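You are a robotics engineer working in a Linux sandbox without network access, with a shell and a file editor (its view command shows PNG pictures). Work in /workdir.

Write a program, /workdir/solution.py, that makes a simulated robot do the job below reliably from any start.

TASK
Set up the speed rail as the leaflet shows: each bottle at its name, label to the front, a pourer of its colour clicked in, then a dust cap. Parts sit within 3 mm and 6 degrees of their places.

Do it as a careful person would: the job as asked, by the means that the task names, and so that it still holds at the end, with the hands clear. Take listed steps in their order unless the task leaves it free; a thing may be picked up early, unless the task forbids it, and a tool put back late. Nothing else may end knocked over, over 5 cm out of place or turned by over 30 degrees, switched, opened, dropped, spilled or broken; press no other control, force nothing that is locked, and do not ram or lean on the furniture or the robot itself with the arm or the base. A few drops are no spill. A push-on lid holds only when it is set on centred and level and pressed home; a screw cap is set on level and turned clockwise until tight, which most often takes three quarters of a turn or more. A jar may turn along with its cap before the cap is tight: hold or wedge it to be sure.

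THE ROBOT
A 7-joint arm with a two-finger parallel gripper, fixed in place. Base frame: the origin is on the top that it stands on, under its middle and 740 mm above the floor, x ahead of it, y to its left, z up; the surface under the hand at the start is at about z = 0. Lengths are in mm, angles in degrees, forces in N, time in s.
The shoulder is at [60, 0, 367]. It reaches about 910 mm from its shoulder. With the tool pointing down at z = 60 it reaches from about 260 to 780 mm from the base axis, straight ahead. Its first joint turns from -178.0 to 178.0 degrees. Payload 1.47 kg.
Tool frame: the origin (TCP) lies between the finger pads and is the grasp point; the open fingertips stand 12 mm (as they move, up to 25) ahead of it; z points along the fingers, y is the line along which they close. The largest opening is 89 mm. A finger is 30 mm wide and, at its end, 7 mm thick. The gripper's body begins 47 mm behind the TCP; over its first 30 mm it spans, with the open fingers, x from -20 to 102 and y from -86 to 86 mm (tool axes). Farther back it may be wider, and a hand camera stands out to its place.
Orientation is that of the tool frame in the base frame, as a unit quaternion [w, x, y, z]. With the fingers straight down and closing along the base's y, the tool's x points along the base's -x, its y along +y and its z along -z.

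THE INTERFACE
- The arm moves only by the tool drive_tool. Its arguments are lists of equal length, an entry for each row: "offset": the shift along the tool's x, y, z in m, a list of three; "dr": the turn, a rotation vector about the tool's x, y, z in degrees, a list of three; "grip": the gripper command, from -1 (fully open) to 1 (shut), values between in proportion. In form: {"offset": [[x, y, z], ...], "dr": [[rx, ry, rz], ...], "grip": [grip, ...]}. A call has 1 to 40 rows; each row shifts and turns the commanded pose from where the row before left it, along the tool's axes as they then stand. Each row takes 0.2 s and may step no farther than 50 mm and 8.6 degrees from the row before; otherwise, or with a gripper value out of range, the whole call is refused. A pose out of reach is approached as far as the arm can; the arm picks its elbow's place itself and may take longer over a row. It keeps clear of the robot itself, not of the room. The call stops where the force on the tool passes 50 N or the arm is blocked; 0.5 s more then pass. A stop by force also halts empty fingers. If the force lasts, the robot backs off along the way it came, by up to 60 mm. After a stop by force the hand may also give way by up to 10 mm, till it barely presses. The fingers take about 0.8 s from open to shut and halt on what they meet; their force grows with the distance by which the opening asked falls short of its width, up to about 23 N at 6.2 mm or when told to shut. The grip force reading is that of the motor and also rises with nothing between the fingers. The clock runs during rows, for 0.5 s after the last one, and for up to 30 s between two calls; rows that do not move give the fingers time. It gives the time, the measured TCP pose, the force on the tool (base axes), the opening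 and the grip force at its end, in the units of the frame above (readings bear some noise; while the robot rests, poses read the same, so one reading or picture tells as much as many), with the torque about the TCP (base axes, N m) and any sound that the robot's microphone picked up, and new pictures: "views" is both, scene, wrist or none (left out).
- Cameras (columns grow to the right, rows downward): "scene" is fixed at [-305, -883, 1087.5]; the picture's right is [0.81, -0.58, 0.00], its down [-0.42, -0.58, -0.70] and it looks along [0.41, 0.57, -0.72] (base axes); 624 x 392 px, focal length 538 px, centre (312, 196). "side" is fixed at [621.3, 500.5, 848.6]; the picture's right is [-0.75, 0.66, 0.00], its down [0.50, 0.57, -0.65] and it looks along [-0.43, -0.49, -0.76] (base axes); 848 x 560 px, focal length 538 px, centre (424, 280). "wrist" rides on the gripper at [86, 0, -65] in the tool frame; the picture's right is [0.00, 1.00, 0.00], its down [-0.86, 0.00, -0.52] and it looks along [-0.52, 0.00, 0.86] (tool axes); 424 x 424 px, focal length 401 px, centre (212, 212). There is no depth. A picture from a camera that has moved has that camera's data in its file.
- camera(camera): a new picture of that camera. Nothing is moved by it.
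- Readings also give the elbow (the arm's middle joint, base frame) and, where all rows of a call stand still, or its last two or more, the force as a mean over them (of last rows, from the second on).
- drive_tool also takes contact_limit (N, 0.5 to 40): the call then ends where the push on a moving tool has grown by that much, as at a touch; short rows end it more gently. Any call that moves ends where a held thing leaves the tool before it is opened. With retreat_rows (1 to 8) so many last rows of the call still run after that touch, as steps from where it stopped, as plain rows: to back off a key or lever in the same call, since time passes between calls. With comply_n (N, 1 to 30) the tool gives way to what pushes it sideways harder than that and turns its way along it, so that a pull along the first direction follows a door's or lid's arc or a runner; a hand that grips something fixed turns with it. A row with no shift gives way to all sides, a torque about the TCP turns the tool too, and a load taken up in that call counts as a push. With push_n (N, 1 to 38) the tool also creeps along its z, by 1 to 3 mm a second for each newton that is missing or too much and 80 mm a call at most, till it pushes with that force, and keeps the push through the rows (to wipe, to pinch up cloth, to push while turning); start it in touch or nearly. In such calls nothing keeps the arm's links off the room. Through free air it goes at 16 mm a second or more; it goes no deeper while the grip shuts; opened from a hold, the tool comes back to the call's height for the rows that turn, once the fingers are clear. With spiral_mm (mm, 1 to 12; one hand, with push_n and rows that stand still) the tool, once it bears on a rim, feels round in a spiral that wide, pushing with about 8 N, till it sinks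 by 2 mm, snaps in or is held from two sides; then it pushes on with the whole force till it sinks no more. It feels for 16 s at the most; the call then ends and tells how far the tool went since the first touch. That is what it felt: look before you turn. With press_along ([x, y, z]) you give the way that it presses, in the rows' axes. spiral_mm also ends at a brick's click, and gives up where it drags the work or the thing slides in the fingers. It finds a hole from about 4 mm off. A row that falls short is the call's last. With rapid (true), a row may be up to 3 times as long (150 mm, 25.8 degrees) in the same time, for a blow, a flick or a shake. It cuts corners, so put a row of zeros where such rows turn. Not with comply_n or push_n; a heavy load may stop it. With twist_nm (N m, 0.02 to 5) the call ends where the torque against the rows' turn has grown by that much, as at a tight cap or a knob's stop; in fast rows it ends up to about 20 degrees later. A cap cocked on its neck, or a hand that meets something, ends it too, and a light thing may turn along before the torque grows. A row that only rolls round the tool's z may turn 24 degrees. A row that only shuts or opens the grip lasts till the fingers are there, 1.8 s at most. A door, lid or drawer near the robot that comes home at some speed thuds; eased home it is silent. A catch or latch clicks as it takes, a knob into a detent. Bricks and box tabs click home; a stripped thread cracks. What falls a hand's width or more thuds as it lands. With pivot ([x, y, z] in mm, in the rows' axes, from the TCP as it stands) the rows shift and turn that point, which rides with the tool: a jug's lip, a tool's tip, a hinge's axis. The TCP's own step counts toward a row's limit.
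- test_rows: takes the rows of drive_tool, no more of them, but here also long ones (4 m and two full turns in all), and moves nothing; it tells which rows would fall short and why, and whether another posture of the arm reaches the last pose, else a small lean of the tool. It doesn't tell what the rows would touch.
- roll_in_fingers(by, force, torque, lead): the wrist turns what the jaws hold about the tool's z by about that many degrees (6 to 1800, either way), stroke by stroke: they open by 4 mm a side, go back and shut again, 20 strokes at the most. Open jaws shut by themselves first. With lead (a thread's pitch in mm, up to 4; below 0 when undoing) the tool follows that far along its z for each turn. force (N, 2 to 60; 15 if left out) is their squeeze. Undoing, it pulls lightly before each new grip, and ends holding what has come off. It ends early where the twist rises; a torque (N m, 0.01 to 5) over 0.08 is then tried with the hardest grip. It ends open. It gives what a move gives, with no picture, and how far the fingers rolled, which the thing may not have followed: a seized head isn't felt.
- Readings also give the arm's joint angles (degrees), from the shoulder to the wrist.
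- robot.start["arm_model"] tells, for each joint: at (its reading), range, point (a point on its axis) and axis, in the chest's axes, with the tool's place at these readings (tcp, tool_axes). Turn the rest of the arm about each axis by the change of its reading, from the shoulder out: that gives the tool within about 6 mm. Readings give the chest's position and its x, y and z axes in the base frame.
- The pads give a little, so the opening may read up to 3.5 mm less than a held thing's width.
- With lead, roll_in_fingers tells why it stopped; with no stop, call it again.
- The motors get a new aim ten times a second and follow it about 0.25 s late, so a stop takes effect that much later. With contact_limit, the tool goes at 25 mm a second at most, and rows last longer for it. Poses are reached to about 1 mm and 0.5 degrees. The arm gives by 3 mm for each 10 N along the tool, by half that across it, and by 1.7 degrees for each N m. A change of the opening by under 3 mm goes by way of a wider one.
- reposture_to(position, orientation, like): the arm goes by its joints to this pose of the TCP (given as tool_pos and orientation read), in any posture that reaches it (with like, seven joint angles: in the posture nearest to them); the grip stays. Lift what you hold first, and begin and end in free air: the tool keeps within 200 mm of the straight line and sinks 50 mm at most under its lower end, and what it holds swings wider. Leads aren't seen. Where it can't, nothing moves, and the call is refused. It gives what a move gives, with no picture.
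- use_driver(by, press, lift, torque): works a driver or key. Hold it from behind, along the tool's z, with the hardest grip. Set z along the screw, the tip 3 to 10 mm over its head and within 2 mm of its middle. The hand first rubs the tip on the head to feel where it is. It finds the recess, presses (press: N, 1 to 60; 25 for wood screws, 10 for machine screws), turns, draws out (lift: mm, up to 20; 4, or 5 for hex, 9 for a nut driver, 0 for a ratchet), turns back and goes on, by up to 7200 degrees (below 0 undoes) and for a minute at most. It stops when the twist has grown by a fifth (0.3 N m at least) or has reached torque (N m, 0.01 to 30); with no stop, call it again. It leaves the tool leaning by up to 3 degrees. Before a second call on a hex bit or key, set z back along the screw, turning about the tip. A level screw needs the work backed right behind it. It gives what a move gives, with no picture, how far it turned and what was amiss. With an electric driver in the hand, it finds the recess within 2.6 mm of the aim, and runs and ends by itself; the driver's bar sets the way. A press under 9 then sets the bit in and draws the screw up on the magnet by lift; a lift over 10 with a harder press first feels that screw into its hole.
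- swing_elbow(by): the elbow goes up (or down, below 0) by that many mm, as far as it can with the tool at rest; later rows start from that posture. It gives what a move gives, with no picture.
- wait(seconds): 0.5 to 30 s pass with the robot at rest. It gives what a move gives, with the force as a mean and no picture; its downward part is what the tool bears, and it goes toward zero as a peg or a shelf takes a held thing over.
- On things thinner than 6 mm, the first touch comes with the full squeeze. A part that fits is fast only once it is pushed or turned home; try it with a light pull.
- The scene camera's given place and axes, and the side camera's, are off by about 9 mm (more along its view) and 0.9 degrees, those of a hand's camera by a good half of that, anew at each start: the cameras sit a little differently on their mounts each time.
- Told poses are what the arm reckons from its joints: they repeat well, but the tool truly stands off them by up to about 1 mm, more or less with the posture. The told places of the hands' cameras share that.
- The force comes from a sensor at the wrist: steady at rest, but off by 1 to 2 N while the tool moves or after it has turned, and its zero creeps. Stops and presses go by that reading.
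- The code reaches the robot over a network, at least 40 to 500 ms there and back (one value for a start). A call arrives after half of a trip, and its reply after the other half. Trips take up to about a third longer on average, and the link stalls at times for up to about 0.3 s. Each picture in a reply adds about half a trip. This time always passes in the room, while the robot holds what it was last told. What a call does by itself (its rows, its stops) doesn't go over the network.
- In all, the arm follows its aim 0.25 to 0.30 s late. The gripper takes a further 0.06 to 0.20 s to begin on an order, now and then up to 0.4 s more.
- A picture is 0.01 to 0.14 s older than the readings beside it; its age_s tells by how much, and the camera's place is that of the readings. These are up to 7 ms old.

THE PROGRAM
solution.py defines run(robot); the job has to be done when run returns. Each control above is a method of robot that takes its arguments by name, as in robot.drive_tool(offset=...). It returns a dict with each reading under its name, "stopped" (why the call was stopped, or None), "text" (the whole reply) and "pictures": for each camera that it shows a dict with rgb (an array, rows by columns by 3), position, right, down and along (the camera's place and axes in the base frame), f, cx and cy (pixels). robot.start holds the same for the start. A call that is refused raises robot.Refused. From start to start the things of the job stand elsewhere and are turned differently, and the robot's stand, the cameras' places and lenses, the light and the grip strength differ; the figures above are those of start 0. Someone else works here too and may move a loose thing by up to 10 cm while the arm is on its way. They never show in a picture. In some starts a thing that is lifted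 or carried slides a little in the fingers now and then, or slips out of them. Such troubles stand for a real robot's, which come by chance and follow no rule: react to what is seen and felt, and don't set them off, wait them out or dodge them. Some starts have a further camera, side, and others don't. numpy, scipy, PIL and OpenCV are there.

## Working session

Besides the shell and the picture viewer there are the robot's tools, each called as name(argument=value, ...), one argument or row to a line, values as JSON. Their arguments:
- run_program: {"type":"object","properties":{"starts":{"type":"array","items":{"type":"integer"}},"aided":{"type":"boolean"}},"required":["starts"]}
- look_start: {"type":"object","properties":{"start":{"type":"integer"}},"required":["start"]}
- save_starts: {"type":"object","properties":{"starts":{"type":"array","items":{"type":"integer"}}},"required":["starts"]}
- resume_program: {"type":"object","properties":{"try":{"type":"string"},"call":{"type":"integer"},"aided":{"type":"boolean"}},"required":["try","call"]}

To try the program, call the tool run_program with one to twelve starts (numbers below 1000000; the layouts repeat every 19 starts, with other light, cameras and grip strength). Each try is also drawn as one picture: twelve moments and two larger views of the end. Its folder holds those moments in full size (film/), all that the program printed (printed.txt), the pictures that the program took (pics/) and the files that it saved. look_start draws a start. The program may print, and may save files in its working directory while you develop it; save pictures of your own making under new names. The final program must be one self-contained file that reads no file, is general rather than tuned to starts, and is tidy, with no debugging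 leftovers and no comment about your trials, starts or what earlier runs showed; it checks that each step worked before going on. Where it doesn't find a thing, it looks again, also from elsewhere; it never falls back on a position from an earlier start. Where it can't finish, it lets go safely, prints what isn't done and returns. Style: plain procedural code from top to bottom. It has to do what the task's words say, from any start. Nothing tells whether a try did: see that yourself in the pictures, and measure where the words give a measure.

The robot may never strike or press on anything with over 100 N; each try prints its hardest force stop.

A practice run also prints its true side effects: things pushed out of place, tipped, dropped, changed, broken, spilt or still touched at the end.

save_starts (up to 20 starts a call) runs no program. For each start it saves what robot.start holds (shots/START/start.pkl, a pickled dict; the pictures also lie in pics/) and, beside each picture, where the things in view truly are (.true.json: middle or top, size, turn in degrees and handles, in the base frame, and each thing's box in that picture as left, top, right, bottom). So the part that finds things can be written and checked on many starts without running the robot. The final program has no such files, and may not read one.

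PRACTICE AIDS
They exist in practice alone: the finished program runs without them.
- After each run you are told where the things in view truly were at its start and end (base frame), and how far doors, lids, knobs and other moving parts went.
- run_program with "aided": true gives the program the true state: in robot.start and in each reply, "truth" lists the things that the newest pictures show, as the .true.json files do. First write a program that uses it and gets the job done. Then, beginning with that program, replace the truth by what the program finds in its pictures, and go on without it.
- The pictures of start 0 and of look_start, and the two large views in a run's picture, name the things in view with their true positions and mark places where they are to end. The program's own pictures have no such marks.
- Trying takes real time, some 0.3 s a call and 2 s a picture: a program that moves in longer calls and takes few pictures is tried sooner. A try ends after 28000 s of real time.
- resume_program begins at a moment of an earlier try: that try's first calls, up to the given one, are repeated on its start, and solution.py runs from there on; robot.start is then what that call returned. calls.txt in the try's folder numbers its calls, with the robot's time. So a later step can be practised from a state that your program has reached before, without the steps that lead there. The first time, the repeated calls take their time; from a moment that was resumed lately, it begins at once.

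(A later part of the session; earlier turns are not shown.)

```bash
cd /workdir && cat dev/p0_head.py dev/p1_vision.py
```

```text
"""Set up the speed rail: six bottles, then their pourers, then the dust caps.

Lengths are in mm, angles in degrees, places in the base frame. A part is a dict
with its kind, its colour, the middle of its underside (foot) and its axis. The
hand's attitude is a heading (the way its camera side faces), a lean (of the
wrist toward that side) and a cant (sideways); in grasps it has no cant.
"""
from contextlib import suppress
from itertools import product

import cv2
import numpy as np
from scipy import ndimage
from scipy.optimize import least_squares
from scipy.spatial.distance import cdist
from scipy.spatial.transform import Rotation

# The leaflet's order, from left to right as seen from the front.
SYRUPS = ['cola', 'orange', 'berry', 'lime', 'tonic', 'lemon']
COLOURS = ['brown', 'orange', 'red', 'green', 'blue', 'yellow']
# Hue, its spread, and the least saturation of a pale and of a plain surface.
HUES = dict(brown=(23, 18, 0.09, 0.24), orange=(22, 12, 0.33, 0.5), red=(-4, 13, 0.24, 0.42),
            green=(115, 40, 0.15, 0.3), blue=(220, 25, 0.2, 0.38), yellow=(50, 12, 0.34, 0.52))
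BROWN_PLASTIC = (4, 26, 0.1, 0.1)

RAIL_SIZE = np.array([444.0, 84.0, 42.0])
WELL_PITCH, WELL_RADIUS = 72.0, 27.5
TRAY_SIZE = np.array([180.0, 100.0, 12.0])
TRAY_PITCH, TRAY_ROW = 60.0, 26.0
LABEL_HALF_ANGLE = 66.7
LEAFLET_SIZE = (425.0, 305.0)

# Each kind of part is a solid of revolution; heights count from its foot.
#   solid: (height, radius) along the opaque body    flanks: the same at both ends of straight sides
#   rims: its sharp circles                          sole, shank: rims and flanks that show only when it lies
#   core: (from, to, radius) of the coloured piece   balls: spheres that make up its bulk
#   least: the merit that a find needs               seat: the foot's height once it is in place
#   standing: (TCP height, width) of the grasp       lying: (pad height, width, depth under the axis)
#   holds: (pad height, width, turn of the hand) of the grasps that will do to shift it while it lies
SHAPES = {
    'bottle': dict(solid=[(0, 21.5), (4, 24.5), (100, 25), (112, 23.5)], length=156,
                   flanks=[(45, 25.3, 98, 25.8), (133, 12.3, 147, 12.3)],
                   rims=[(112, 23.5), (156, 13.5)], sole=[(0, 21.5)], shank=[(10, 24.8, 40, 25.2)], core=(6, 112, 24),
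                   balls=[(18, 27), (46, 27), (74, 27), (102, 27), (130, 15), (146, 15)],
                   least=0.3, seat=6.0, standing=(159, 26.5), lying=(70, 51, 21),
                   holds=[(70, 51, 0), (48, 51, 0), (88, 51, 0)]),
    'pourer': dict(solid=[(0, 7.5), (19.7, 8), (19.8, 13.5), (30.3, 13.5), (32, 12), (32.1, 5.2), (66, 3)], length=66,
                   flanks=[(21, 13.55, 29, 13.55), (42, 4.6, 53, 3.9), (55, 3.8, 63, 3.3)],
                   rims=[(19.8, 13.6), (30.3, 13.6), (66, 2.1)], sole=[(0.3, 7.5)], shank=[(2, 7.8, 9, 8), (11, 8, 18, 8.2)],
                   core=(20, 31, 13.5), balls=[(8, 9), (26, 15), (43, 6), (53, 5), (62, 5)],
                   least=0.36, seat=142.0, standing=(41, 27.5), lying=(25.5, 27.5, 10),
                   holds=[(25.5, 27.5, 0), (33, 66, 90), (54, 9, 0)]),
    'cap': dict(solid=[(0, 9.2), (39, 9.25), (41, 8)], length=41,
                flanks=[(2, 9.27, 36, 9.27)],
                rims=[(0, 9.15), (39.9, 8.95)], sole=[], shank=[], core=(0, 41, 9.25),
                balls=[(8, 10), (21, 10), (34, 10)],
                least=0.4, seat=174.0, standing=(43, 18.5), lying=(25, 18.5, 7),
                holds=[(20, 18.5, 0), (20.5, 41, 90), (5, 18.5, 0), (36, 18.5, 0)]),
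}
COLLAR_HOLD = (171, 27)

UP = np.array([0.0, 0.0, 1.0])
SHOULDER = np.array([60.0, 0.0, 367.0])
PLATE = np.array([5.0, 43.5, 50.0]), np.eye(3), np.array([135.0, 173.5, 50.0])
POLE = np.array([-95.0, 178.0, 600.0]), np.eye(3), np.array([30.0, 30.0, 500.0])
CRUISE_HEIGHT, SWEEP_RADIUS, EASY_REACH = 360.0, 340.0, 420.0
OPEN, GAPE = 88.8, 16.0
EYE = np.array([86.0, 0.0, -65.0])
GAZE = np.array([-0.517, 0.0, 0.856])

# What is known so far of the robot and of the room.
hand = {}
room = {}


# ---------------------------------------------------------------- geometry

def unit(v):
    return v / np.maximum(np.linalg.norm(v, axis=-1, keepdims=True), 1e-9)


def wrap(angle):
    return (angle + 180) % 360 - 180


def ramp(x, low, high):
    return np.clip((x - low) / (high - low), 0, 1)


def without(things, skip):
    return [thing for thing in things if not any(thing is other for other in skip)]


def toward(angle):
    a = np.radians(angle)
    return np.stack([np.cos(a), np.sin(a), np.zeros_like(a)], -1)


def bearing(v):
    return np.degrees(np.arctan2(v[..., 1], v[..., 0]))


def span(v):
    """Length of v as seen from above."""
    return np.hypot(v[..., 0], v[..., 1])


def azimuth(p):
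    return bearing(p - SHOULDER)


def at_height(p, z):
    return p * np.array([1.0, 1.0, 0.0]) + np.multiply.outer(z, UP)


def polar(angle, radius, z):
    return at_height(SHOULDER + np.expand_dims(radius, -1) * toward(angle), z)


def turn(vector):
    return Rotation.from_rotvec(vector, degrees=True).as_matrix()


def angle_about(axis, start, end):
    return np.degrees(np.arctan2((np.cross(start, end) * axis).sum(-1), (start * end).sum(-1)))


def attitude(heading, lean, cant=0.0):
    angles = np.stack(np.broadcast_arrays(heading, cant, lean), -1)
    return Rotation.from_euler('ZXY', angles, degrees=True).as_matrix() * [1, -1, -1]


def heading_of(rotation):
    return bearing(rotation[..., 1]) + 90


def lean_for(upward):
    """The lean at which this direction in the tool's axes points up."""
    return np.degrees(np.arctan2(-upward[0], -upward[2]))


def box_distance(points, box):
    centre, axes, half = box
    beyond = np.abs((points - centre) @ axes) - half
    return np.linalg.norm(np.maximum(beyond, 0), axis=-1) + np.minimum(beyond.max(-1), 0)


def middle(part):
    low, high, _ = SHAPES[part['kind']]['core']
    return part['foot'] + part['axis'] * (low + high) / 2


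def tilt(part):
    return np.degrees(np.arccos(np.clip(part['axis'][2], -1, 1)))


def balls_of(part):
    heights, radii = np.array(SHAPES[part['kind']]['balls'], float).T
    return np.column_stack([part['foot'] + heights[:, None] * part['axis'], radii])


def into_tool(part, place, rotation):
    return dict(part, foot=(part['foot'] - place) @ rotation, axis=part['axis'] @ rotation)


def out_of_tool(part, place, rotation):
    return dict(part, foot=place + rotation @ part['foot'], axis=rotation @ part['axis'])


def wells(rail):
    """Middles of the six wells' mouths for a rail at (x, y, yaw)."""
    return at_height(rail, RAIL_SIZE[2]) + toward(rail[2]) * WELL_PITCH * (np.arange(6)[:, None] - 2.5)


def rail_box(rail):
    return at_height(rail, RAIL_SIZE[2] / 2), turn(UP * rail[2]), RAIL_SIZE / 2


def finger_reach(opening):
    """How far the fingertips stand ahead of the TCP."""
    return 25.3 - 13.3 * (opening / OPEN) ** 3


# ---------------------------------------------------------------- pictures

def make_view(picture, position, rotation, opening, distance):
    """A hand-camera picture with its told pose and a mask of what the fingers leave free."""
    axes = Rotation.from_matrix(np.array([picture['right'], picture['down'], picture['along']]).T).as_matrix()
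    view = dict(rgb=np.asarray(picture['rgb'], np.float32), axes=axes, f=picture['f'],
                place=position + axes @ [0, -40.0, -100.1], tool=(position, rotation), scale=picture['f'] / distance,
                centre=np.array([picture['cx'], picture['cy']]) - 0.5)
    view['free'] = np.ones(view['rgb'].shape[:2], np.float32)
    tip = finger_reach(opening)
    for side in (-1, 1):
        for inner, outer, back, front in ((-1, 9, -38, 1), (3, 18, -45, -15), (-1, 60, -60, -36)):
            box = np.array([[x, side * (opening / 2 + y), tip + z]
                            for x in (-16, 16) for y in (inner, outer) for z in (back, front)])
            corners = project(view, position + box @ rotation.T)
            cv2.fillConvexPoly(view['free'], cv2.convexHull(corners.astype(np.int32)), 0)
    return view


def camera_pose(view, mount=None):
    mount = room['mount'] if mount is None else mount
    return view['place'] + view['axes'] @ mount[:3], view['axes'] @ turn(mount[3:])


def project(view, points, mount=None):
    eye, axes = camera_pose(view, mount)
    local = (points - eye) @ axes
    return view['centre'] + view['f'] * local[..., :2] / np.maximum(local[..., 2:], 1)


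def sample(image, pixels):
    where = [pixels[..., 1], pixels[..., 0]]
    if image.ndim == 2:
        return ndimage.map_coordinates(image, where, order=1)
    return np.stack([ndimage.map_coordinates(image[..., k], where, order=1, mode='nearest') for k in range(3)], -1)


def table_white(views):
    pixels = np.concatenate([view['rgb'][::4, ::4].reshape(-1, 3) for view in views])
    light = pixels.sum(1)
    low, high = np.percentile(light, [50, 90])
    return np.median(pixels[(light >= low) & (light <= high)], 0)


def colour_map(view, kind, colour, upright):
    """How well each pixel fits such a part, from 0 to 1. Upright bottles mirror the table and look pale."""
    key = kind, colour, bool(upright and kind == 'bottle')
    if key not in view:
        rgb = cv2.GaussianBlur(view['rgb'], (0, 0), 1.0) / room['white']
        hue, sat, val = cv2.split(cv2.cvtColor(rgb.astype(np.float32), cv2.COLOR_RGB2HSV))
        ground = ndimage.grey_closing(val, int(3.6 * SHAPES[kind]['core'][2] * view['scale']))
        darker = ramp(val / (ground + 0.01), 0.85, 0.68)
        if colour == 'black':
            fit = darker * ramp(val, 0.6, 0.45) * ramp(sat * val, 0.11, 0.07)
        else:
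            centre, width, pale, strong = BROWN_PLASTIC if (kind, colour) == ('pourer', 'brown') else HUES[colour]
            least = pale if key[2] else strong
            fit = ramp(np.abs(wrap(hue - centre)), 1.2 * width, 0.8 * width) * ramp(sat, 0.75 * least, 1.2 * least)
        if colour == 'brown':
            fit *= (0.4 + 0.6 * darker) * ramp(val, 0.8, 0.63) * ramp(sat * val, 0.38, 0.29)
        if colour == 'orange':
            fit *= ramp(sat * val, 0.18, 0.26)
        view[key] = ndimage.grey_closing(fit, int(22 * view['scale'])) if kind == 'bottle' else fit
    return view[key]


def edge_profiles(view, points, tangents, reach):
    """Pixels and normals of outline points, with the edge strength at half-pixel steps across them."""
    pixels = project(view, points)
    along = unit(project(view, points + 0.2 * tangents) - pixels)
    normals = along[:, ::-1] * [1, -1]
    steps = np.arange(-2 * reach, 2 * reach + 1) / 2
    lines = pixels[:, None] + steps[:, None] * normals[:, None]
    rgb = sum(sample(view['rgb'], lines + k * along[:, None]) for k in (-1, 0, 1)) / 3
    slope = ndimage.gaussian_filter1d(np.sqrt(rgb / room['white'] + 0.02), 1.4, axis=1, order=1, mode='nearest')
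    return pixels, normals, 100 * np.linalg.norm(slope, axis=2) * sample(view['free'], lines)


def nearest_edges(strength, expected, width):
    """For each profile, the offset of the best edge near the expected one, and a weight for it."""
    steps = (np.arange(1, strength.shape[1] - 1) - strength.shape[1] // 2) / 2
    left, mid, right = strength[:, :-2], strength[:, 1:-1], strength[:, 2:]
    miss = (steps - np.reshape(expected, (-1, 1))) / width
    worth = mid * (mid > left) * (mid >= right) * (left * right > 0) * np.exp(-miss ** 2 / 2) * (np.abs(miss) < 2)
    best = np.arange(len(mid)), worth.argmax(1)
    bend = np.minimum(left[best] - 2 * mid[best] + right[best], -1e-6)
    offsets = steps[best[1]] + np.clip((left[best] - right[best]) / bend / 4, -0.25, 0.25)
    return offsets, ramp(mid[best], 0.5, 2.0) * (worth[best] > 0)


# ---------------------------------------------------------------- the rail, the camera's mount, the leaflet

def find_rail(views):
    """The rail's (x, y, yaw) from its row of six round wells, or None."""
    cell = 2.0
    xs, ys = np.arange(-200, 800, cell), np.arange(-700, 700, cell)
    plane = np.stack(np.meshgrid(xs, ys, RAIL_SIZE[2:], indexing='ij'), -1)[:, :, 0]
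    total, count = 0, 0.5
    for view in views:
        pixels = project(view, plane)
        grey = sample(np.log(view['rgb'].mean(2) / room['white'].mean() + 0.1), pixels)
        free = ndimage.minimum_filter(sample(view['free'], pixels), 7)
        slope = np.stack([ndimage.gaussian_filter(grey, 1.2, order=o) * free for o in ((1, 0), (0, 1))], -1)
        sharp, across, ring = ramp(span(slope), 0.006, 0.02), unit(slope), 0
        for ray in toward(np.arange(0, 360, 15.0))[:, :2]:
            shift = np.round(-ray * WELL_RADIUS / cell).astype(int)
            ring = ring + np.roll(sharp * ramp(np.abs(across @ ray), 0.88, 0.97), shift, (0, 1)) / 24
        whole = ndimage.minimum_filter(free, int(1.5 * WELL_RADIUS / cell))
        total, count = total + whole * ndimage.maximum_filter(ring, 13), count + whole
    roundness = ndimage.gaussian_filter(total / count, 2.5)
    best, rail, yaws = 0.18, None, np.arange(0, 360, 0.5)
    for peak in np.argwhere((roundness == ndimage.maximum_filter(roundness, 15)) & (roundness > 0.3)):
        for first in range(3):
            row = peak + toward(yaws)[:, None, :2] * (np.arange(0, 5.1, 0.5)[:, None] - first) * WELL_PITCH / cell
            along = sample(roundness, row[..., ::-1])
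            scores = (along[:, ::2].mean(1) + along[:, ::2].min(1)) / 2 - along[:, 1::2].mean(1)
            k = scores.argmax()
            if scores[k] > best:
                best, rail = scores[k], np.append(row[k].mean(0) * cell + [xs[0], ys[0]], yaws[k])
    if rail is not None:
        rail[2] = wrap(rail[2] + 180 * (abs(wrap(rail[2] + 90 - azimuth(at_height(rail, 0)))) > 90))
    return rail


def calibrate(views):
    """Fit the rail and the camera's mount together, to the wells' rims and the open fingers' edges."""
    angles = np.arange(0, 6 * 360, 7.5)
    still = dict(views[0], rgb=np.median([view['rgb'] for view in views], 0))
    still['free'] = np.ones_like(still['free'])
    position, rotation = still['tool']
    marks = np.array([[(15, side * (47.5 + k), 10.7), (3 * k, side * 43.35, 9)]
                      for side in (-1, 1) for k in (-1, 0, 1)]).reshape(-1, 3) @ rotation.T + position
    mark_lines = np.tile(rotation.T[[1, 0]], (6, 1))

    def rims(rail):
        return np.repeat(wells(rail), len(angles) // 6, 0) + WELL_RADIUS * toward(rail[2] + angles)

    def misfit(x):
        return np.concatenate([x[:3] / 8, x[3:6] / 0.8] + [
            ((project(view, marks if view is still else rims(x[6:]), x[:6]) - found) * normals).sum(1) * weights
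            for view, found, normals, weights in seen])

    for width in (12, 8, 5, 3, 2, 2):
        seen, rays = [], toward(room['rail'][2] + angles)
        for view in views + [still]:
            points, lines = (marks, mark_lines) if view is still else (rims(room['rail']), np.cross(UP, rays))
            search = max(width, 6) if view is still else width
< truncated lines 331-356 >
...06)
        rays_b = rays_b[alike.argmax(1)]
        crossing = np.cross(rays_a, rays_b)
        depths = (np.cross(eye_b - eye_a, rays_b) * crossing).sum(1) / ((crossing ** 2).sum(1) + 1e-12)
        spots.append((eye_a + depths[:, None] * rays_a)[alike.max(1) > 0.75])
    spots = np.concatenate(spots)
    return spots[(spots[:, 2] > 15) & (spots[:, 2] < 300) & (span(spots - SHOULDER) > 300)]


def find_leaflet(views):
    """The slanted board of the leaflet as a box (middle, axes, half sizes), or None."""
    spots, flat = raised_spots(views), []
    if len(spots) < 20:
        return None
    for a, b, c in spots[np.random.default_rng(0).integers(len(spots), size=(1500, 3))]:
        normal = unit(np.cross(b - a, c - a))
        near = spots[np.abs((spots - a) @ normal) < 3]
        if 0.3 < abs(normal[2]) < 0.7 and len(near) > len(flat):
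            flat = near
    if len(flat) < 20:
        return None
    flat = flat[np.argsort(np.sort(cdist(flat, flat), 1)[:, 4])[:int(0.92 * len(flat))]]
    normal = np.linalg.svd(flat - flat.mean(0))[2][2]
    normal = normal * np.sign(normal[2])
    across = unit(np.cross(UP, normal))
    upward = np.cross(normal, across)
    places = (flat - flat.mean(0)) @ across
    centre = flat.mean(0) + across * (places.min() + places.max()) / 2
    centre += upward * (LEAFLET_SIZE[1] / 2 - centre[2] / upward[2])
    half_width = max(LEAFLET_SIZE[0] - 20 - np.ptp(places) / 2, LEAFLET_SIZE[0] / 2)
    return centre, np.array([across, upward, normal]).T, np.array([half_width + 10, LEAFLET_SIZE[1] / 2, 4])


# ---------------------------------------------------------------- finding and measuring parts

def colour_scores(kind, colour, middles, axes, views):
    """For each guess, how much more of the colour lies inside the core's outline than around it."""
    low, high, radius = SHAPES[kind]['core']
    half = (high - low) / 2
    arc = np.radians([20, 65, 115, 160, 200, 245, 295, 340])
    sideways = np.append(np.cos(arc), [1, 1, 1, -1, -1, -1])[:, None]
    endways = np.append(np.sin(arc), np.zeros(6))[:, None]
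    lengthways = np.append(np.sign(np.sin(arc)), [-0.6, 0, 0.6] * 2)[:, None]
    total, count = 0, 0.15
    for view in views:
        sight = unit(camera_pose(view)[0] - middles)
        side = unit(np.cross(axes, sight))
        end = np.cross(axes, side) * np.sign((axes * sight).sum(1, keepdims=True))
        fit, means, shares = colour_map(view, kind, colour, np.all(axes[:, 2] > 0.85)), [], []
        for margins in ((-0.6, -0.22), (0.3,)):
            points = np.concatenate([
                middles[:, None] + axes[:, None] * lengthways * max(half + m * radius, 0)
                + (side[:, None] * sideways + end[:, None] * endways) * radius * (1 + m) for m in margins], 1)
            pixels = project(view, points)
            free = sample(view['free'], pixels)
            means.append((sample(fit, pixels) * free).sum(1) / (free.sum(1) + 1e-6))
            shares.append(free.mean(1))
        crossing = middles + sight * np.maximum(90 - middles[:, 2:], 0) / np.maximum(sight[:, 2:], 0.1)
        weight = ramp(np.minimum(*shares), 0.4, 0.9) * (box_distance(crossing, PLATE) > 5)
        total, count = total + weight * (means[0] - means[1]), count + weight
    return total / count


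def search(kind, colour, views, around=SHOULDER, radius=800.0):
    """Likely parts of that kind and colour within the radius, standing or lying; the best first."""
    low, high, girth = SHAPES[kind]['core']
    steps = np.arange(-radius, radius + 1, girth / 3)
    grid = np.stack(np.meshgrid(steps, steps, [0.0], indexing='ij'), -1).reshape(-1, 3)
    grid = grid[span(grid) <= radius] + at_height(around, 0)
    grid = grid[box_distance(grid + 50 * UP, PLATE) > -15]
    guesses = []
    floors = [3.0] if kind == 'bottle' else [1.0, TRAY_SIZE[2]]
    on_rail = RAIL_SIZE[2] * (box_distance(grid + UP, rail_box(room['rail'])) < 0)
    stances = [((low + high) / 2, [UP]), (girth + on_rail, toward(np.arange(0, 180, 10.0)))]
    for height, axes in [(floor + height, axes) for floor in floors for height, axes in stances]:
        middles = at_height(grid, height)
        total, count = 0, 0.15
        for view in views:
            size = girth * view['scale']
            fit = colour_map(view, kind, colour, axes[0][2]) * view['free']
            blob = ndimage.uniform_filter(fit, int(size)) - 0.8 * ndimage.uniform_filter(fit, int(6 * size))
            pixels = project(view, middles)
            total, count = total + sample(blob, pixels), count + sample(view['free'], pixels)
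        likely = np.argsort(-total / count)[:1200]
        middles = middles[likely[(total / count)[likely] > 0.15]]
        for axis in axes:
            scores = colour_scores(kind, colour, middles, np.tile(axis, (len(middles), 1)), views)
            guesses += [(score, place, axis) for score, place in zip(scores, middles) if score > 0.25]
    found = []
    for score, place, axis in sorted(guesses, key=lambda guess: -guess[0]):
        if all(span(place - middle(part)) > 2.2 * girth or axis[2] != part['axis'][2] for part in found):
            found.append(dict(kind=kind, colour=colour, foot=place - axis * (low + high) / 2, axis=axis, score=score))
            if len(found) == (30 if kind == 'cap' else 6):
                break
    return found


def outline(part, eye):
    """Points on the part's edges that the eye can see, with their tangents."""
    shape, axis = SHAPES[part['kind']], part['axis']
    heights, radii = np.array(shape['solid']).T
    eye_height = (eye - part['foot']) @ axis
    near = unit(eye - part['foot'] - eye_height * axis)
    frame = np.array([near, np.cross(axis, near), axis])
    eye = frame @ (eye - part['foot'])
    points, tangents = [], []
    for height, radius in shape['rims'] + (shape['sole'] if tilt(part) > 30 else []):
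        rays = toward(np.linspace(0, 360, int(2.4 * radius), endpoint=False))
        points.append(radius * rays + height * UP)
        tangents.append(np.cross(UP, rays))
    for low, low_radius, high, high_radius in shape['flanks'] + (shape['shank'] if tilt(part) > 30 else []):
        z, r = np.linspace([low, low_radius], [high, high_radius], 3 + int((high - low) / 6)).T
        taper = (r[-1] - r[0]) / (high - low)
        cosine = (r + taper * (eye[2] - z)) / max(eye[0], 1e-6)
        grazed = np.abs(cosine) < 0.9
        for side in (-1, 1):
            rays = toward(side * np.degrees(np.arccos(cosine[grazed])))
            points.append(r[grazed, None] * rays + z[grazed, None] * UP)
            tangents.append(UP + taper * rays)
    points, tangents = np.concatenate(points), np.concatenate(tangents)
    way = points[:, None] + unit(eye - points)[:, None] * np.geomspace(1, 60, 16)[:, None]
    seen = (span(way) > np.interp(way[..., 2], heights, radii, left=0, right=0) - 0.15).all(1)
    return part['foot'] + points[seen] @ frame, tangents[seen] @ frame


def freedoms(shifts, turns, frame=np.eye(3)):
    """The ways in which a part may be off, each as large as is likely, along and about a frame's axes."""
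    return np.diag(np.append(shifts, turns).astype(float)) @ np.kron(np.eye(2), frame.T)


def refine(part, views, ways, slack=5.0):
    """The part moved so that its outline lies on the pictures' edges; 'support' is the share that does."""
    centre, amounts = middle(part), np.zeros(len(ways))
    for width in (None, None, 2.0, 1.5, 1.0, 1.0):
        change = amounts @ ways
        spin = turn(change[3:])
        moved = dict(part, foot=centre + change[:3] + spin @ (part['foot'] - centre), axis=spin @ part['axis'])
        rows, gaps, trust, support = [np.zeros((0, len(ways)))], [[]], [[]], []
        for view in views:
            eye = camera_pose(view)[0]
            points, tangents = outline(moved, eye)
            free = sample(view['free'], project(view, points)) > 0.9
            if free.sum() < max(10, 0.2 * len(free)):
                continue
            points, tangents = points[free], tangents[free]
            reach = 0 if width else int(slack * view['f'] / np.linalg.norm(eye - centre)) + 1
            pixels, normals, strength = edge_profiles(view, points, tangents, reach + 4)
            shifts = np.mgrid[-reach:reach + 1, -reach:reach + 1].reshape(2, -1).T
            shifts = shifts[span(shifts) <= reach]
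            columns = np.round(2 * (shifts @ normals.T + reach + 4)).astype(int)
            votes = np.sqrt(np.minimum(strength, 5))[np.arange(len(points)), columns].mean(1)
            shift = shifts[np.argmax(votes * (1 - 0.15 * span(shifts) / max(reach, 1)))]
            offsets, weights = nearest_edges(strength, normals @ shift, width or 1.5)
            motions = ways[:, None, :3] + np.cross(np.radians(ways[:, None, 3:]), points - middle(moved))
            rows.append(((project(view, points + 0.01 * motions) - pixels) * normals).sum(2).T * 100)
            gaps.append(offsets)
            trust.append(weights)
            support.append(np.mean(weights * (np.abs(offsets) < 0.6 + 200 / np.linalg.norm(eye - centre))))
        rows, gaps, trust = np.concatenate(rows), np.concatenate(gaps), np.concatenate(trust)
        weights = trust
        for _ in range(4):
            step = np.linalg.solve(rows.T * weights @ rows + np.eye(len(ways)), rows.T * weights @ gaps - amounts)
            weights = trust / (1 + (gaps - rows @ step) ** 2)
        amounts = amounts + step
    moved['support'] = np.mean(support) if support else 0.0
    moved['score'] = colour_scores(part['kind'], part['colour'], middle(moved)[None], moved['axis'][None], views)[0]
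    return moved


def settle(part, views, slack=5.0):
    """Refine a part that stands or lies at rest."""
    if tilt(part) < 30:
        return refine(part, views, freedoms([6, 6, 1.5], [0, 0, 0]), slack)
    for _ in range(2):
        part = refine(part, views, freedoms([6, 6, 0.7], [0, 1.2, 8], turn(UP * bearing(part['axis']))), slack)
    return part


def merit(part):
    return part['score'] * part['support']


def spout_bearing(pourer, views):
    """The way that a lying pourer points, from its black cork to its spout."""
    side = unit(np.cross(pourer['axis'], UP))
    patch = np.array([z * pourer['axis'] + y * side for z in range(12, 24, 2) for y in (-5, -4, 4, 5)])
    ahead, behind = [sum(sample(view['rgb'], project(view, middle(pourer) + way * patch)).mean() for view in views)
                     for way in (1, -1)]
    return bearing(pourer['axis']) + 180 * (ahead < behind)


def find(kind, colour, views, around=SHOULDER, radius=800.0):
    """The parts of that kind and colour which the views show within the radius; the surest first."""
    parts = []
    for guess in search(kind, colour, views, around, radius):
        near = sorted(views, key=lambda view: np.linalg.norm(project(view, middle(guess)) - view['centre']))[:3]
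        axes, half = [guess['axis']], np.linalg.norm(middle(guess) - guess['foot'])
        if tilt(guess) > 30 and kind == 'bottle':
            axes.append(-guess['axis'])
        if tilt(guess) > 30 and kind == 'pourer':
            axes = [unit(toward(spout_bearing(guess, near) + skew) + rise * UP) for rise in (0, 0.36) for skew in (-8, 0, 8)]
        parts += [settle(dict(guess, foot=middle(guess) - half * axis, axis=axis), near, 15 if kind == 'bottle' else 5)
                  for axis in axes]
    found = []
    for part in sorted(parts, key=merit, reverse=True):
        if merit(part) < SHAPES[kind]['least'] or any(span(middle(part) - middle(other)) < 18 for other in found):
            continue
        rivals = [colour_scores(kind, rival, middle(part)[None], part['axis'][None], views)[0]
                  for rival in COLOURS if rival != colour]
        if kind == 'cap' or part['score'] > max(rivals):
            found.append(part)
    return found


def label_bearing(bottle, views):
    """The way that a standing bottle's label faces, and whether an edge of it was seen to make that exact."""
    angles = np.arange(0, 360, 0.5)
    rings = bottle['foot'] + 26.1 * toward(angles) + np.array([81, 86, 90, 92, 94, 99, 101])[:, None, None] * UP
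    evidence, edges = np.zeros(len(angles)), []
    for view in views:
        eye, pixels = camera_pose(view)[0], project(view, rings)
        off = wrap(angles - bearing(eye - bottle['foot']))
        paleness = (sample(view['rgb'], pixels) / room['white']).min(2)
        paper = ramp(paleness[3:5].mean(0) - paleness[5:].mean(0), 0.08, 0.22)
        seen = (np.abs(off) < 56) * sample(view['free'], pixels).min(0) * (sight_gap(rings[1], eye, [bottle]) > 1)
        evidence += seen * (paper - 0.5)
        slope = ndimage.gaussian_filter1d(paleness[:5].mean(0), 3, order=1, mode='wrap')
        edges.append((off, slope * seen, ndimage.minimum_filter1d(seen, 49, mode='wrap') > 0.9))
    votes = ndimage.uniform_filter1d(evidence, int(4 * LABEL_HALF_ANGLE), mode='wrap')
    votes = ndimage.gaussian_filter1d(votes, 3, mode='wrap') + 0.1 * ndimage.gaussian_filter1d(votes, 100, mode='wrap')
    if 'facing' in bottle:
        votes += 0.02 * np.cos(np.radians(angles - bottle['facing']))
    rough = angles[votes.argmax()]
    errors, weights = [], []
    for off, slope, plain in edges:
        for side in (-1, 1):
            miss = wrap(angles - rough - side * LABEL_HALF_ANGLE)
            k = np.argmax(-side * slope * (np.abs(miss) < 8))
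            if -side * slope[k] > 0.015 and abs(miss[k]) < 7 and plain[k]:
                errors.append(miss[k])
                weights.append(np.cos(np.radians(off[k])) ** 4)
    return (rough + np.average(errors, weights=weights), True) if errors else (rough, False)


def bore_darkness(cap, way, views):
    """How much one end of a cap looks like its bore, from -1 to 1; 0 if no view shows that end."""
    end, votes = middle(cap) + way * 20.5 * cap['axis'], []
    spread = np.linspace(-1, 1, 7)[:, None]
    for view in views:
        eye = camera_pose(view)[0]
        sight = unit(eye - end)
        if way * sight @ cap['axis'] > 0.33 and sight_gap(end[None], eye, [cap])[0] > 0:
            side = unit(np.cross(sight, cap['axis']))
            flank = middle(cap) + 9 * np.cross(cap['axis'], side) + 12 * spread * cap['axis']
            face, flank = [sample(view['rgb'], project(view, spots)).mean() for spots in (end + 3 * spread * side, flank)]
            votes.append(2 * ramp(face / (flank + 0.1), 0.33, 0.1) - 1)
    return np.mean(votes) if votes else 0.0


def looks_black(cap, view):
    """Whether the view shows nothing but black where the cap would hide the steel spout."""
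    side = unit(np.cross(cap['axis'], camera_pose(view)[0] - cap['foot']))
    pixels = project(view, np.array([cap['foot'] + z * cap['axis'] + y * side
                                     for z in range(6, 32, 2) for y in range(-4, 5)]))
    light = (sample(view['rgb'], pixels) / room['white']).max(1)
    return sample(view['free'], pixels).mean() > 0.8 and np.median(light) < 0.45 and np.ptp(light) < 0.25
```

```bash
cd /workdir && sed -n 140,178p dev/p1_vision.py; cat dev/p2_motion.py
```

```text
            ((project(view, marks if view is still else rims(x[6:]), x[:6]) - found) * normals).sum(1) * weights
            for view, found, normals, weights in seen])

    for width in (12, 8, 5, 3, 2, 2):
        seen, rays = [], toward(room['rail'][2] + angles)
        for view in views + [still]:
            points, lines = (marks, mark_lines) if view is still else (rims(room['rail']), np.cross(UP, rays))
            search = max(width, 6) if view is still else width
            pixels, normals, strength = edge_profiles(view, points, lines, search + 2)
            offsets, weights = nearest_edges(strength, 0, search)
            if view is still:
                weights = weights * (width < 8) / 2
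            elif width < 4:
                weights = weights * ((unit(camera_pose(view)[0] - points) * rays).sum(1) > -0.1) / 2
            seen.append((view, pixels + offsets[:, None] * normals, normals, weights))
        fit = least_squares(misfit, np.append(room['mount'], room['rail']), loss='soft_l1', f_scale=width / 8)
        room['mount'], room['rail'] = fit.x[:6], fit.x[6:]
    errors = np.abs(fit.fun[fit.fun != 0])
    return len(errors) > 300 and np.median(errors) < 0.2 and np.linalg.norm(room['mount'][:3]) < 40


def raised_spots(views):
    """Places above the table of the small marks that two neighbouring views both show."""
    sift, seen, spots = cv2.SIFT_create(800, contrastThreshold=0.02), [], [np.zeros((0, 3))]
    for view in views:
        grey = np.clip((view['rgb'] / room['white']).mean(2) * 200, 0, 255).astype(np.uint8)
        marks, looks = sift.detectAndCompute(grey, view['free'].astype(np.uint8))
        if marks:
            eye, axes = camera_pose(view)
            rays = np.array([np.append(mark.pt - view['centre'], view['f']) for mark in marks]) @ axes.T
            seen.append((eye, unit(rays), unit(looks)))
    for (eye_a, rays_a, looks_a), (eye_b, rays_b, looks_b) in zip(seen, seen[1:]):
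        planes = unit(np.cross(eye_b - eye_a, rays_a))
        alike = looks_a @ looks_b.T * (np.abs(planes @ rays_b.T) < 0.006)
        rays_b = rays_b[alike.argmax(1)]
        crossing = np.cross(rays_a, rays_b)
        depths = (np.cross(eye_b - eye_a, rays_b) * crossing).sum(1) / ((crossing ** 2).sum(1) + 1e-12)
        spots.append((eye_a + depths[:, None] * rays_a)[alike.max(1) > 0.75])
    spots = np.concatenate(spots)
# ---------------------------------------------------------------- where the arm can go

def posture(places, rotations):
    """For tool poses, with the elbow up: joint angles, elbow, wrist, and the room left (below 0: none; 1: ample)."""
    upper_arm, forearm, crook_length, hand_length = 297.7, 351.2, 76.0, 247.0
    pointing = rotations[:, :, 2]
    heel = places - hand_length * pointing - SHOULDER
    along = toward(bearing(heel))
    for _ in range(6):
        hinge = unit(np.cross(along, pointing))
        crook = np.cross(pointing, hinge)
        wrist = heel - crook_length * crook
        stretch, out = np.linalg.norm(wrist, axis=1), toward(bearing(wrist))
        spread = (upper_arm ** 2 + stretch ** 2 - forearm ** 2) / (2 * upper_arm * stretch)
        rise = np.arctan2(span(wrist), wrist[:, 2]) - np.arccos(np.clip(spread, -1, 1))
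        elbow = upper_arm * (np.sin(rise)[:, None] * out + np.cos(rise)[:, None] * UP)
        slope = np.arctan2(((wrist - elbow) * out).sum(1), (wrist - elbow)[:, 2]) + np.radians(12.75)
        along = np.sin(slope)[:, None] * out + np.cos(slope)[:, None] * UP
    shoulder = np.degrees(rise) - 10.16
    joints = np.column_stack([
        bearing(wrist), shoulder, 0 * rise, np.degrees(slope) - shoulder, angle_about(along, np.cross(UP, out), hinge),
        angle_about(hinge, along, pointing), angle_about(pointing, crook, rotations[:, :, 0])])
    slack = np.min([(stretch - 140) / 40, (645 - stretch) / 40, (joints[:, 5] - 8) / 25, (150 - joints[:, 5]) / 25,
                    (168 - np.abs(joints[:, 6])) / 25, (115 - np.abs(joints[:, 4])) / 35,
                    (108 - joints[:, 0]) / 10, ((wrist * toward(bearing(heel))).sum(1) - 60) / 60,
                    (span(places + rotations @ EYE - SHOULDER) - 125) / 40, (span(places - SHOULDER) - 110) / 30], 0)
    return joints, elbow + SHOULDER, wrist + SHOULDER, slack


def hand_balls(opening):
    """Spheres (x, y, z, radius) in the tool's axes: those of the fingertips, and those of the rest of the hand."""
    tip, half = finger_reach(opening), opening / 2
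    tips, rest = [], [(86, 0, -68, 24), (68, 0, -92, 14), (48, 0, -115, 14), (-46, 0, -105, 30),
                      (0, 0, -105, 44), (0, 0, -150, 48), (0, 0, -200, 55), (0, 0, -250, 65)]
    for side in (-1, 1):
        tips += [(x, side * (half + 3.5), tip - z, 4) for x in (-12, -4, 4, 12) for z in (3, 12)]
        tips += [(x, side * (half + 8), tip - z, 8) for x in (-9, 9) for z in (24, 36)]
        rest += [(0, side * (half + 15), tip - 52, 16), (0, side * (0.6 * half + 40), -60, 20), (0, side * 22, -72, 26)]
    return np.array(tips, float), np.array(rest, float)


def clearance(places, rotations, opening, skip=(), load=None, floor=None):
    """For tool poses, the least gap between the hand, forearm or load and the things in the room."""
    tips, rest = hand_balls(opening)
    balls = np.concatenate([tips, rest] + ([balls_of(load)] if load else []))
    _, elbow, wrist, _ = posture(places, rotations)
    forearm = wrist[:, None] + (elbow - wrist)[:, None] * np.array([0, 0.2, 0.4])[:, None]
    centres = np.concatenate([places[:, None] + balls[:, :3] @ rotations.transpose(0, 2, 1), forearm], 1)
    radii = np.append(balls[:, 3], [75, 70, 70])
    gaps = room_distance(centres, skip) - radii
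    heights = centres[..., 2] - radii
    return np.minimum(gaps.min(1), heights[:, len(tips):].min(1) if floor is None else heights.min(1) - floor)


def room_distance(points, skip=()):
    """How far points are from the robot's plate, the furnishings, the unseen space behind the leaflet and the parts."""
    boxes = [PLATE, POLE] + without(room['trays'], skip)
    if room['leaflet']:
        centre, axes, _ = room['leaflet']
        behind = turn(UP * bearing(axes[:, 1]))
        boxes += [room['leaflet'], (centre + 230 * behind[:, 0], behind, np.array([100, 420, 900]))]
    if room['rail'] is not None:
        boxes.append(rail_box(room['rail']))
    gaps = [box_distance(points, box) for box in boxes]
    for part in without(room['loose'] + list(room['seated'].values()), skip):
        balls = balls_of(part)
        gaps.append((cdist(points.reshape(-1, 3), balls[:, :3]) - balls[:, 3]).min(1).reshape(points.shape[:-1]))
    return np.min(gaps, 0)


def sight_gap(points, eyes, skip):
    """How widely the lines of sight from the eyes to the points pass the things in the room."""
    way = points[:, None] + unit(eyes - points)[:, None] * np.arange(14, 220, 6.0)[:, None]
    return room_distance(way, skip).min(1)


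def pose_costs(places, rotations, opening, skip=(), lifts=(0, 25, 55), margin=0.0):
    """How awkward each tool pose is, with the way straight down to it; infinite where it can't be taken."""
    slack = np.min([posture(places + lift * UP, rotations)[3] for lift in lifts], 0)
    gap = np.min([clearance(places + lift * UP, rotations, opening, skip) for lift in lifts], 0) - margin
    return np.where((slack > 0) & (gap > 0), 3 * ramp(slack, 1, 0) ** 2 + 4 * ramp(gap, 12, 0) ** 2, np.inf)


# ---------------------------------------------------------------- moving

def note(reply):
    """Take over the readings of a reply; the aim follows them where the arm did not arrive."""
    w, x, y, z = reply['orientation']
    place, rotation = np.array(reply['tool_pos'], float), Rotation.from_quat([x, y, z, w]).as_matrix()
    hand.update(pose=(place, rotation), joints=np.array(reply['joint angles']), width=reply['grip_width'])
    hand['heard'] += str(reply.get('heard') or '')
    if reply['stopped'] or 'aim' not in hand or not is_at(*hand['aim'], 2.5):
        hand['aim'] = hand['pose']
    if hand['load'] and (hand['width'] < 5 or 'left the tool' in (reply['stopped'] or '')):
        kind, hand['load'], room['stale'] = hand['load']['kind'], None, True
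        raise RuntimeError(f'the {kind} slipped out of the fingers')
    return reply


def is_at(place, rotation, tolerance):
    turned = Rotation.from_matrix(hand['pose'][1].T @ rotation).magnitude()
    return np.linalg.norm(hand['pose'][0] - place) < tolerance and np.degrees(turned) < tolerance / 2


def drive(robot, poses, step=45.0, **options):
    """Go through the poses along straight lines; tells whether the robot got through without a stop."""
    (place, rotation), rows = hand['aim'], []
    for goal, goal_rotation in poses:
        spin = Rotation.from_matrix(rotation.T @ goal_rotation).as_rotvec(degrees=True)
        count = int(max(np.linalg.norm(goal - place) / step, np.linalg.norm(spin) / 8.4)) + 1
        shift = (goal - place) / count
        for _ in range(count):
            offset = shift @ rotation / 1000
            place, rotation = place + shift, rotation @ turn(spin / count)
            rows.append((offset.tolist(), (spin / count).tolist(), (place, rotation)))
    for first in range(0, len(rows), 40):
        offsets, spins, aims = zip(*rows[first:first + 40])
        hand['aim'] = aims[-1]
        if note(robot.drive_tool(offset=list(offsets), dr=list(spins), grip=[hand['grip']] * len(aims), **options))['stopped']:
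            return False
        if not is_at(*aims[-1], 12):
            return False
    return True


def shift_by(robot, shift, **options):
    return drive(robot, [(hand['aim'][0] + shift, hand['aim'][1])], **options)


def set_opening(robot, opening):
    grip = float(np.clip(1 - 2 * opening / OPEN, -1, 1))
    if grip != hand['grip']:
        hand['grip'] = grip
        shift_by(robot, 0)


def route(place, rotation):
    """Poses that lead round the robot's column to the goal, raised over things and kept within reach."""
    ends, last_roll = [], posture(place[None], rotation[None])[0][0, 6]
    for p, r, roll in ((*hand['aim'], hand['joints'][6]), (place, rotation, last_roll)):
        ends.append([azimuth(p), span(p - SHOULDER), p[2], wrap(heading_of(r) - azimuth(p) + roll) - roll,
                     lean_for(r[2]), -np.degrees(np.arcsin(r[2, 1]))])
    change = np.subtract(ends[1], ends[0])
    length = np.linalg.norm([np.radians(change[0]) * max(ends[0][1], ends[1][1], SWEEP_RADIUS), *change[1:3]])
    turning = np.linalg.norm([change[0] + change[3], *change[4:]])
    count = int(max(length / (26 if hand['load'] else 40), turning / 8)) + 2
    angle, radius, height, roll, lean, cant = np.linspace(*ends, count).T
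    swept = np.abs(angle - angle[0])
    radius += np.clip(SWEEP_RADIUS - radius, 0, 7 * np.minimum(swept, swept[::-1]))
    rotations = attitude(angle + roll, np.minimum(lean, 28) if length > 120 else lean, cant)
    floor = max([70] + [160 for part in room['loose'] if part['kind'] == 'bottle'])
    for _ in range(30):
        places = polar(angle, radius, height)
        cramped = posture(places, rotations)[3] < 0
        low = clearance(places, rotations, hand['width'], load=hand['load'], floor=floor) < 12
        if not (cramped | low).any():
            break
        radius += np.clip(EASY_REACH - radius, -10, 10) * ndimage.maximum_filter1d(cramped | low & (height > 400), 3)
        height = np.minimum(height + 12 * ndimage.maximum_filter1d(low, 3), 540)
        height = np.minimum(np.maximum.accumulate(height), np.maximum.accumulate(height[::-1])[::-1])
    poses = list(zip(places, rotations))
    return poses[int(np.allclose(places[0], hand['aim'][0])):count - int(np.allclose(places[-1], place))] + [(place, rotation)]


def twist():
    """How far each joint stands from the plain posture."""
    place, rotation = hand['pose']
    return hand['joints'] - posture(place[None], rotation[None])[0][0]


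def reposture(robot, place, rotation, joints):
    try:
        reply = robot.reposture_to(position=place.tolist(), like=joints.tolist(),
                                   orientation=np.roll(Rotation.from_matrix(rotation).as_quat(), 1).tolist())
    except robot.Refused:
        return False
    hand['aim'] = place, rotation
    return not note(reply)['stopped']


def follow_route(robot, place, rotation):
    """Drive to a pose leg by leg. The elbow drifts along straight rows, so it is eased back after each leg."""
    poses = route(place, rotation)
    for first in range(0, len(poses), 6):
        if not drive(robot, poses[first:first + 6]):
            return False
        drift = np.abs(twist()[:3]).max()
        if drift > 18:
            reposture(robot, *hand['aim'], hand['joints'] - twist() * min(1, 30 / drift))
    return True


def cross_over(robot, place, rotation):
    """Rise above everything and go by the joints to the plain posture over this pose; tells whether that worked."""
    place = at_height(place, max(place[2], CRUISE_HEIGHT))
    joints, _, _, slack = posture(place[None], rotation[None])
    if slack[0] < 0:
        return False
    if hand['aim'][0][2] < CRUISE_HEIGHT - 5:
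        drive(robot, route(at_height(hand['aim'][0], CRUISE_HEIGHT), hand['aim'][1]))
    return hand['pose'][0][2] > CRUISE_HEIGHT - 30 and reposture(robot, place, rotation, joints[0])


def straighten_arm(robot):
    """Take the plain posture in the middle of the arm's range."""
    angle = np.clip(azimuth(hand['pose'][0]), -80, 80)
    for radius, height in ((390, 440), (450, 520), (330, 560)):
        place, rotation = polar(angle, radius, height), attitude(angle, 15)
        follow_route(robot, place, rotation)
        if cross_over(robot, place, rotation) and not is_twisted():
            return


def is_twisted():
    return np.abs(twist()[:3]).max() > 35


def travel(robot, place, rotation):
    """Go to a pose in free air; the empty hand goes far by the joints."""
    if not hand['load'] and (span(place - hand['pose'][0]) > 160 or is_twisted()):
        cross_over(robot, place, rotation)
    if is_twisted():
        straighten_arm(robot)
    if not (is_at(place, rotation, 2) or follow_route(robot, place, rotation)):
        straighten_arm(robot)
        if not follow_route(robot, place, rotation):
            raise RuntimeError('the arm did not get to its goal')


def take_view(robot, distance):
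    return make_view(robot.camera(camera='wrist')['pictures']['wrist'], *hand['pose'], hand['width'], distance)


def look_at(robot, targets, distance, headings, lean=0.0, skip=()):
    """A clear view from one of the headings onto its target, as nearly as can be at that distance and lean."""
    heading, extra_lean, extra = np.stack(np.meshgrid(
        headings[0] + np.arange(0, 360, 10.0), [0, 12, -10, -20, -30], [0, 60, 140]), -1).reshape(-1, 3).T
    aside = np.abs(wrap(heading[:, None] - headings))
    targets = np.broadcast_to(targets, (len(headings), 3))[aside.argmin(1)]
    rotations = attitude(heading, lean + extra_lean)
    eyes = targets - rotations @ GAZE * (distance + extra)[:, None]
    places = eyes - rotations @ EYE
    costs = pose_costs(places, rotations, hand['width'], lifts=(0,), margin=15)
    costs += aside.min(1) / 25 + np.abs(extra_lean) / 20 + extra / 70 + 5 * ramp(sight_gap(targets, eyes, skip), 9, -1)
    best = costs.argmin()
    if np.isinf(costs[best]):
        raise RuntimeError('there is no place to look from')
    travel(robot, places[best], rotations[best])
    return take_view(robot, distance + extra[best])
```

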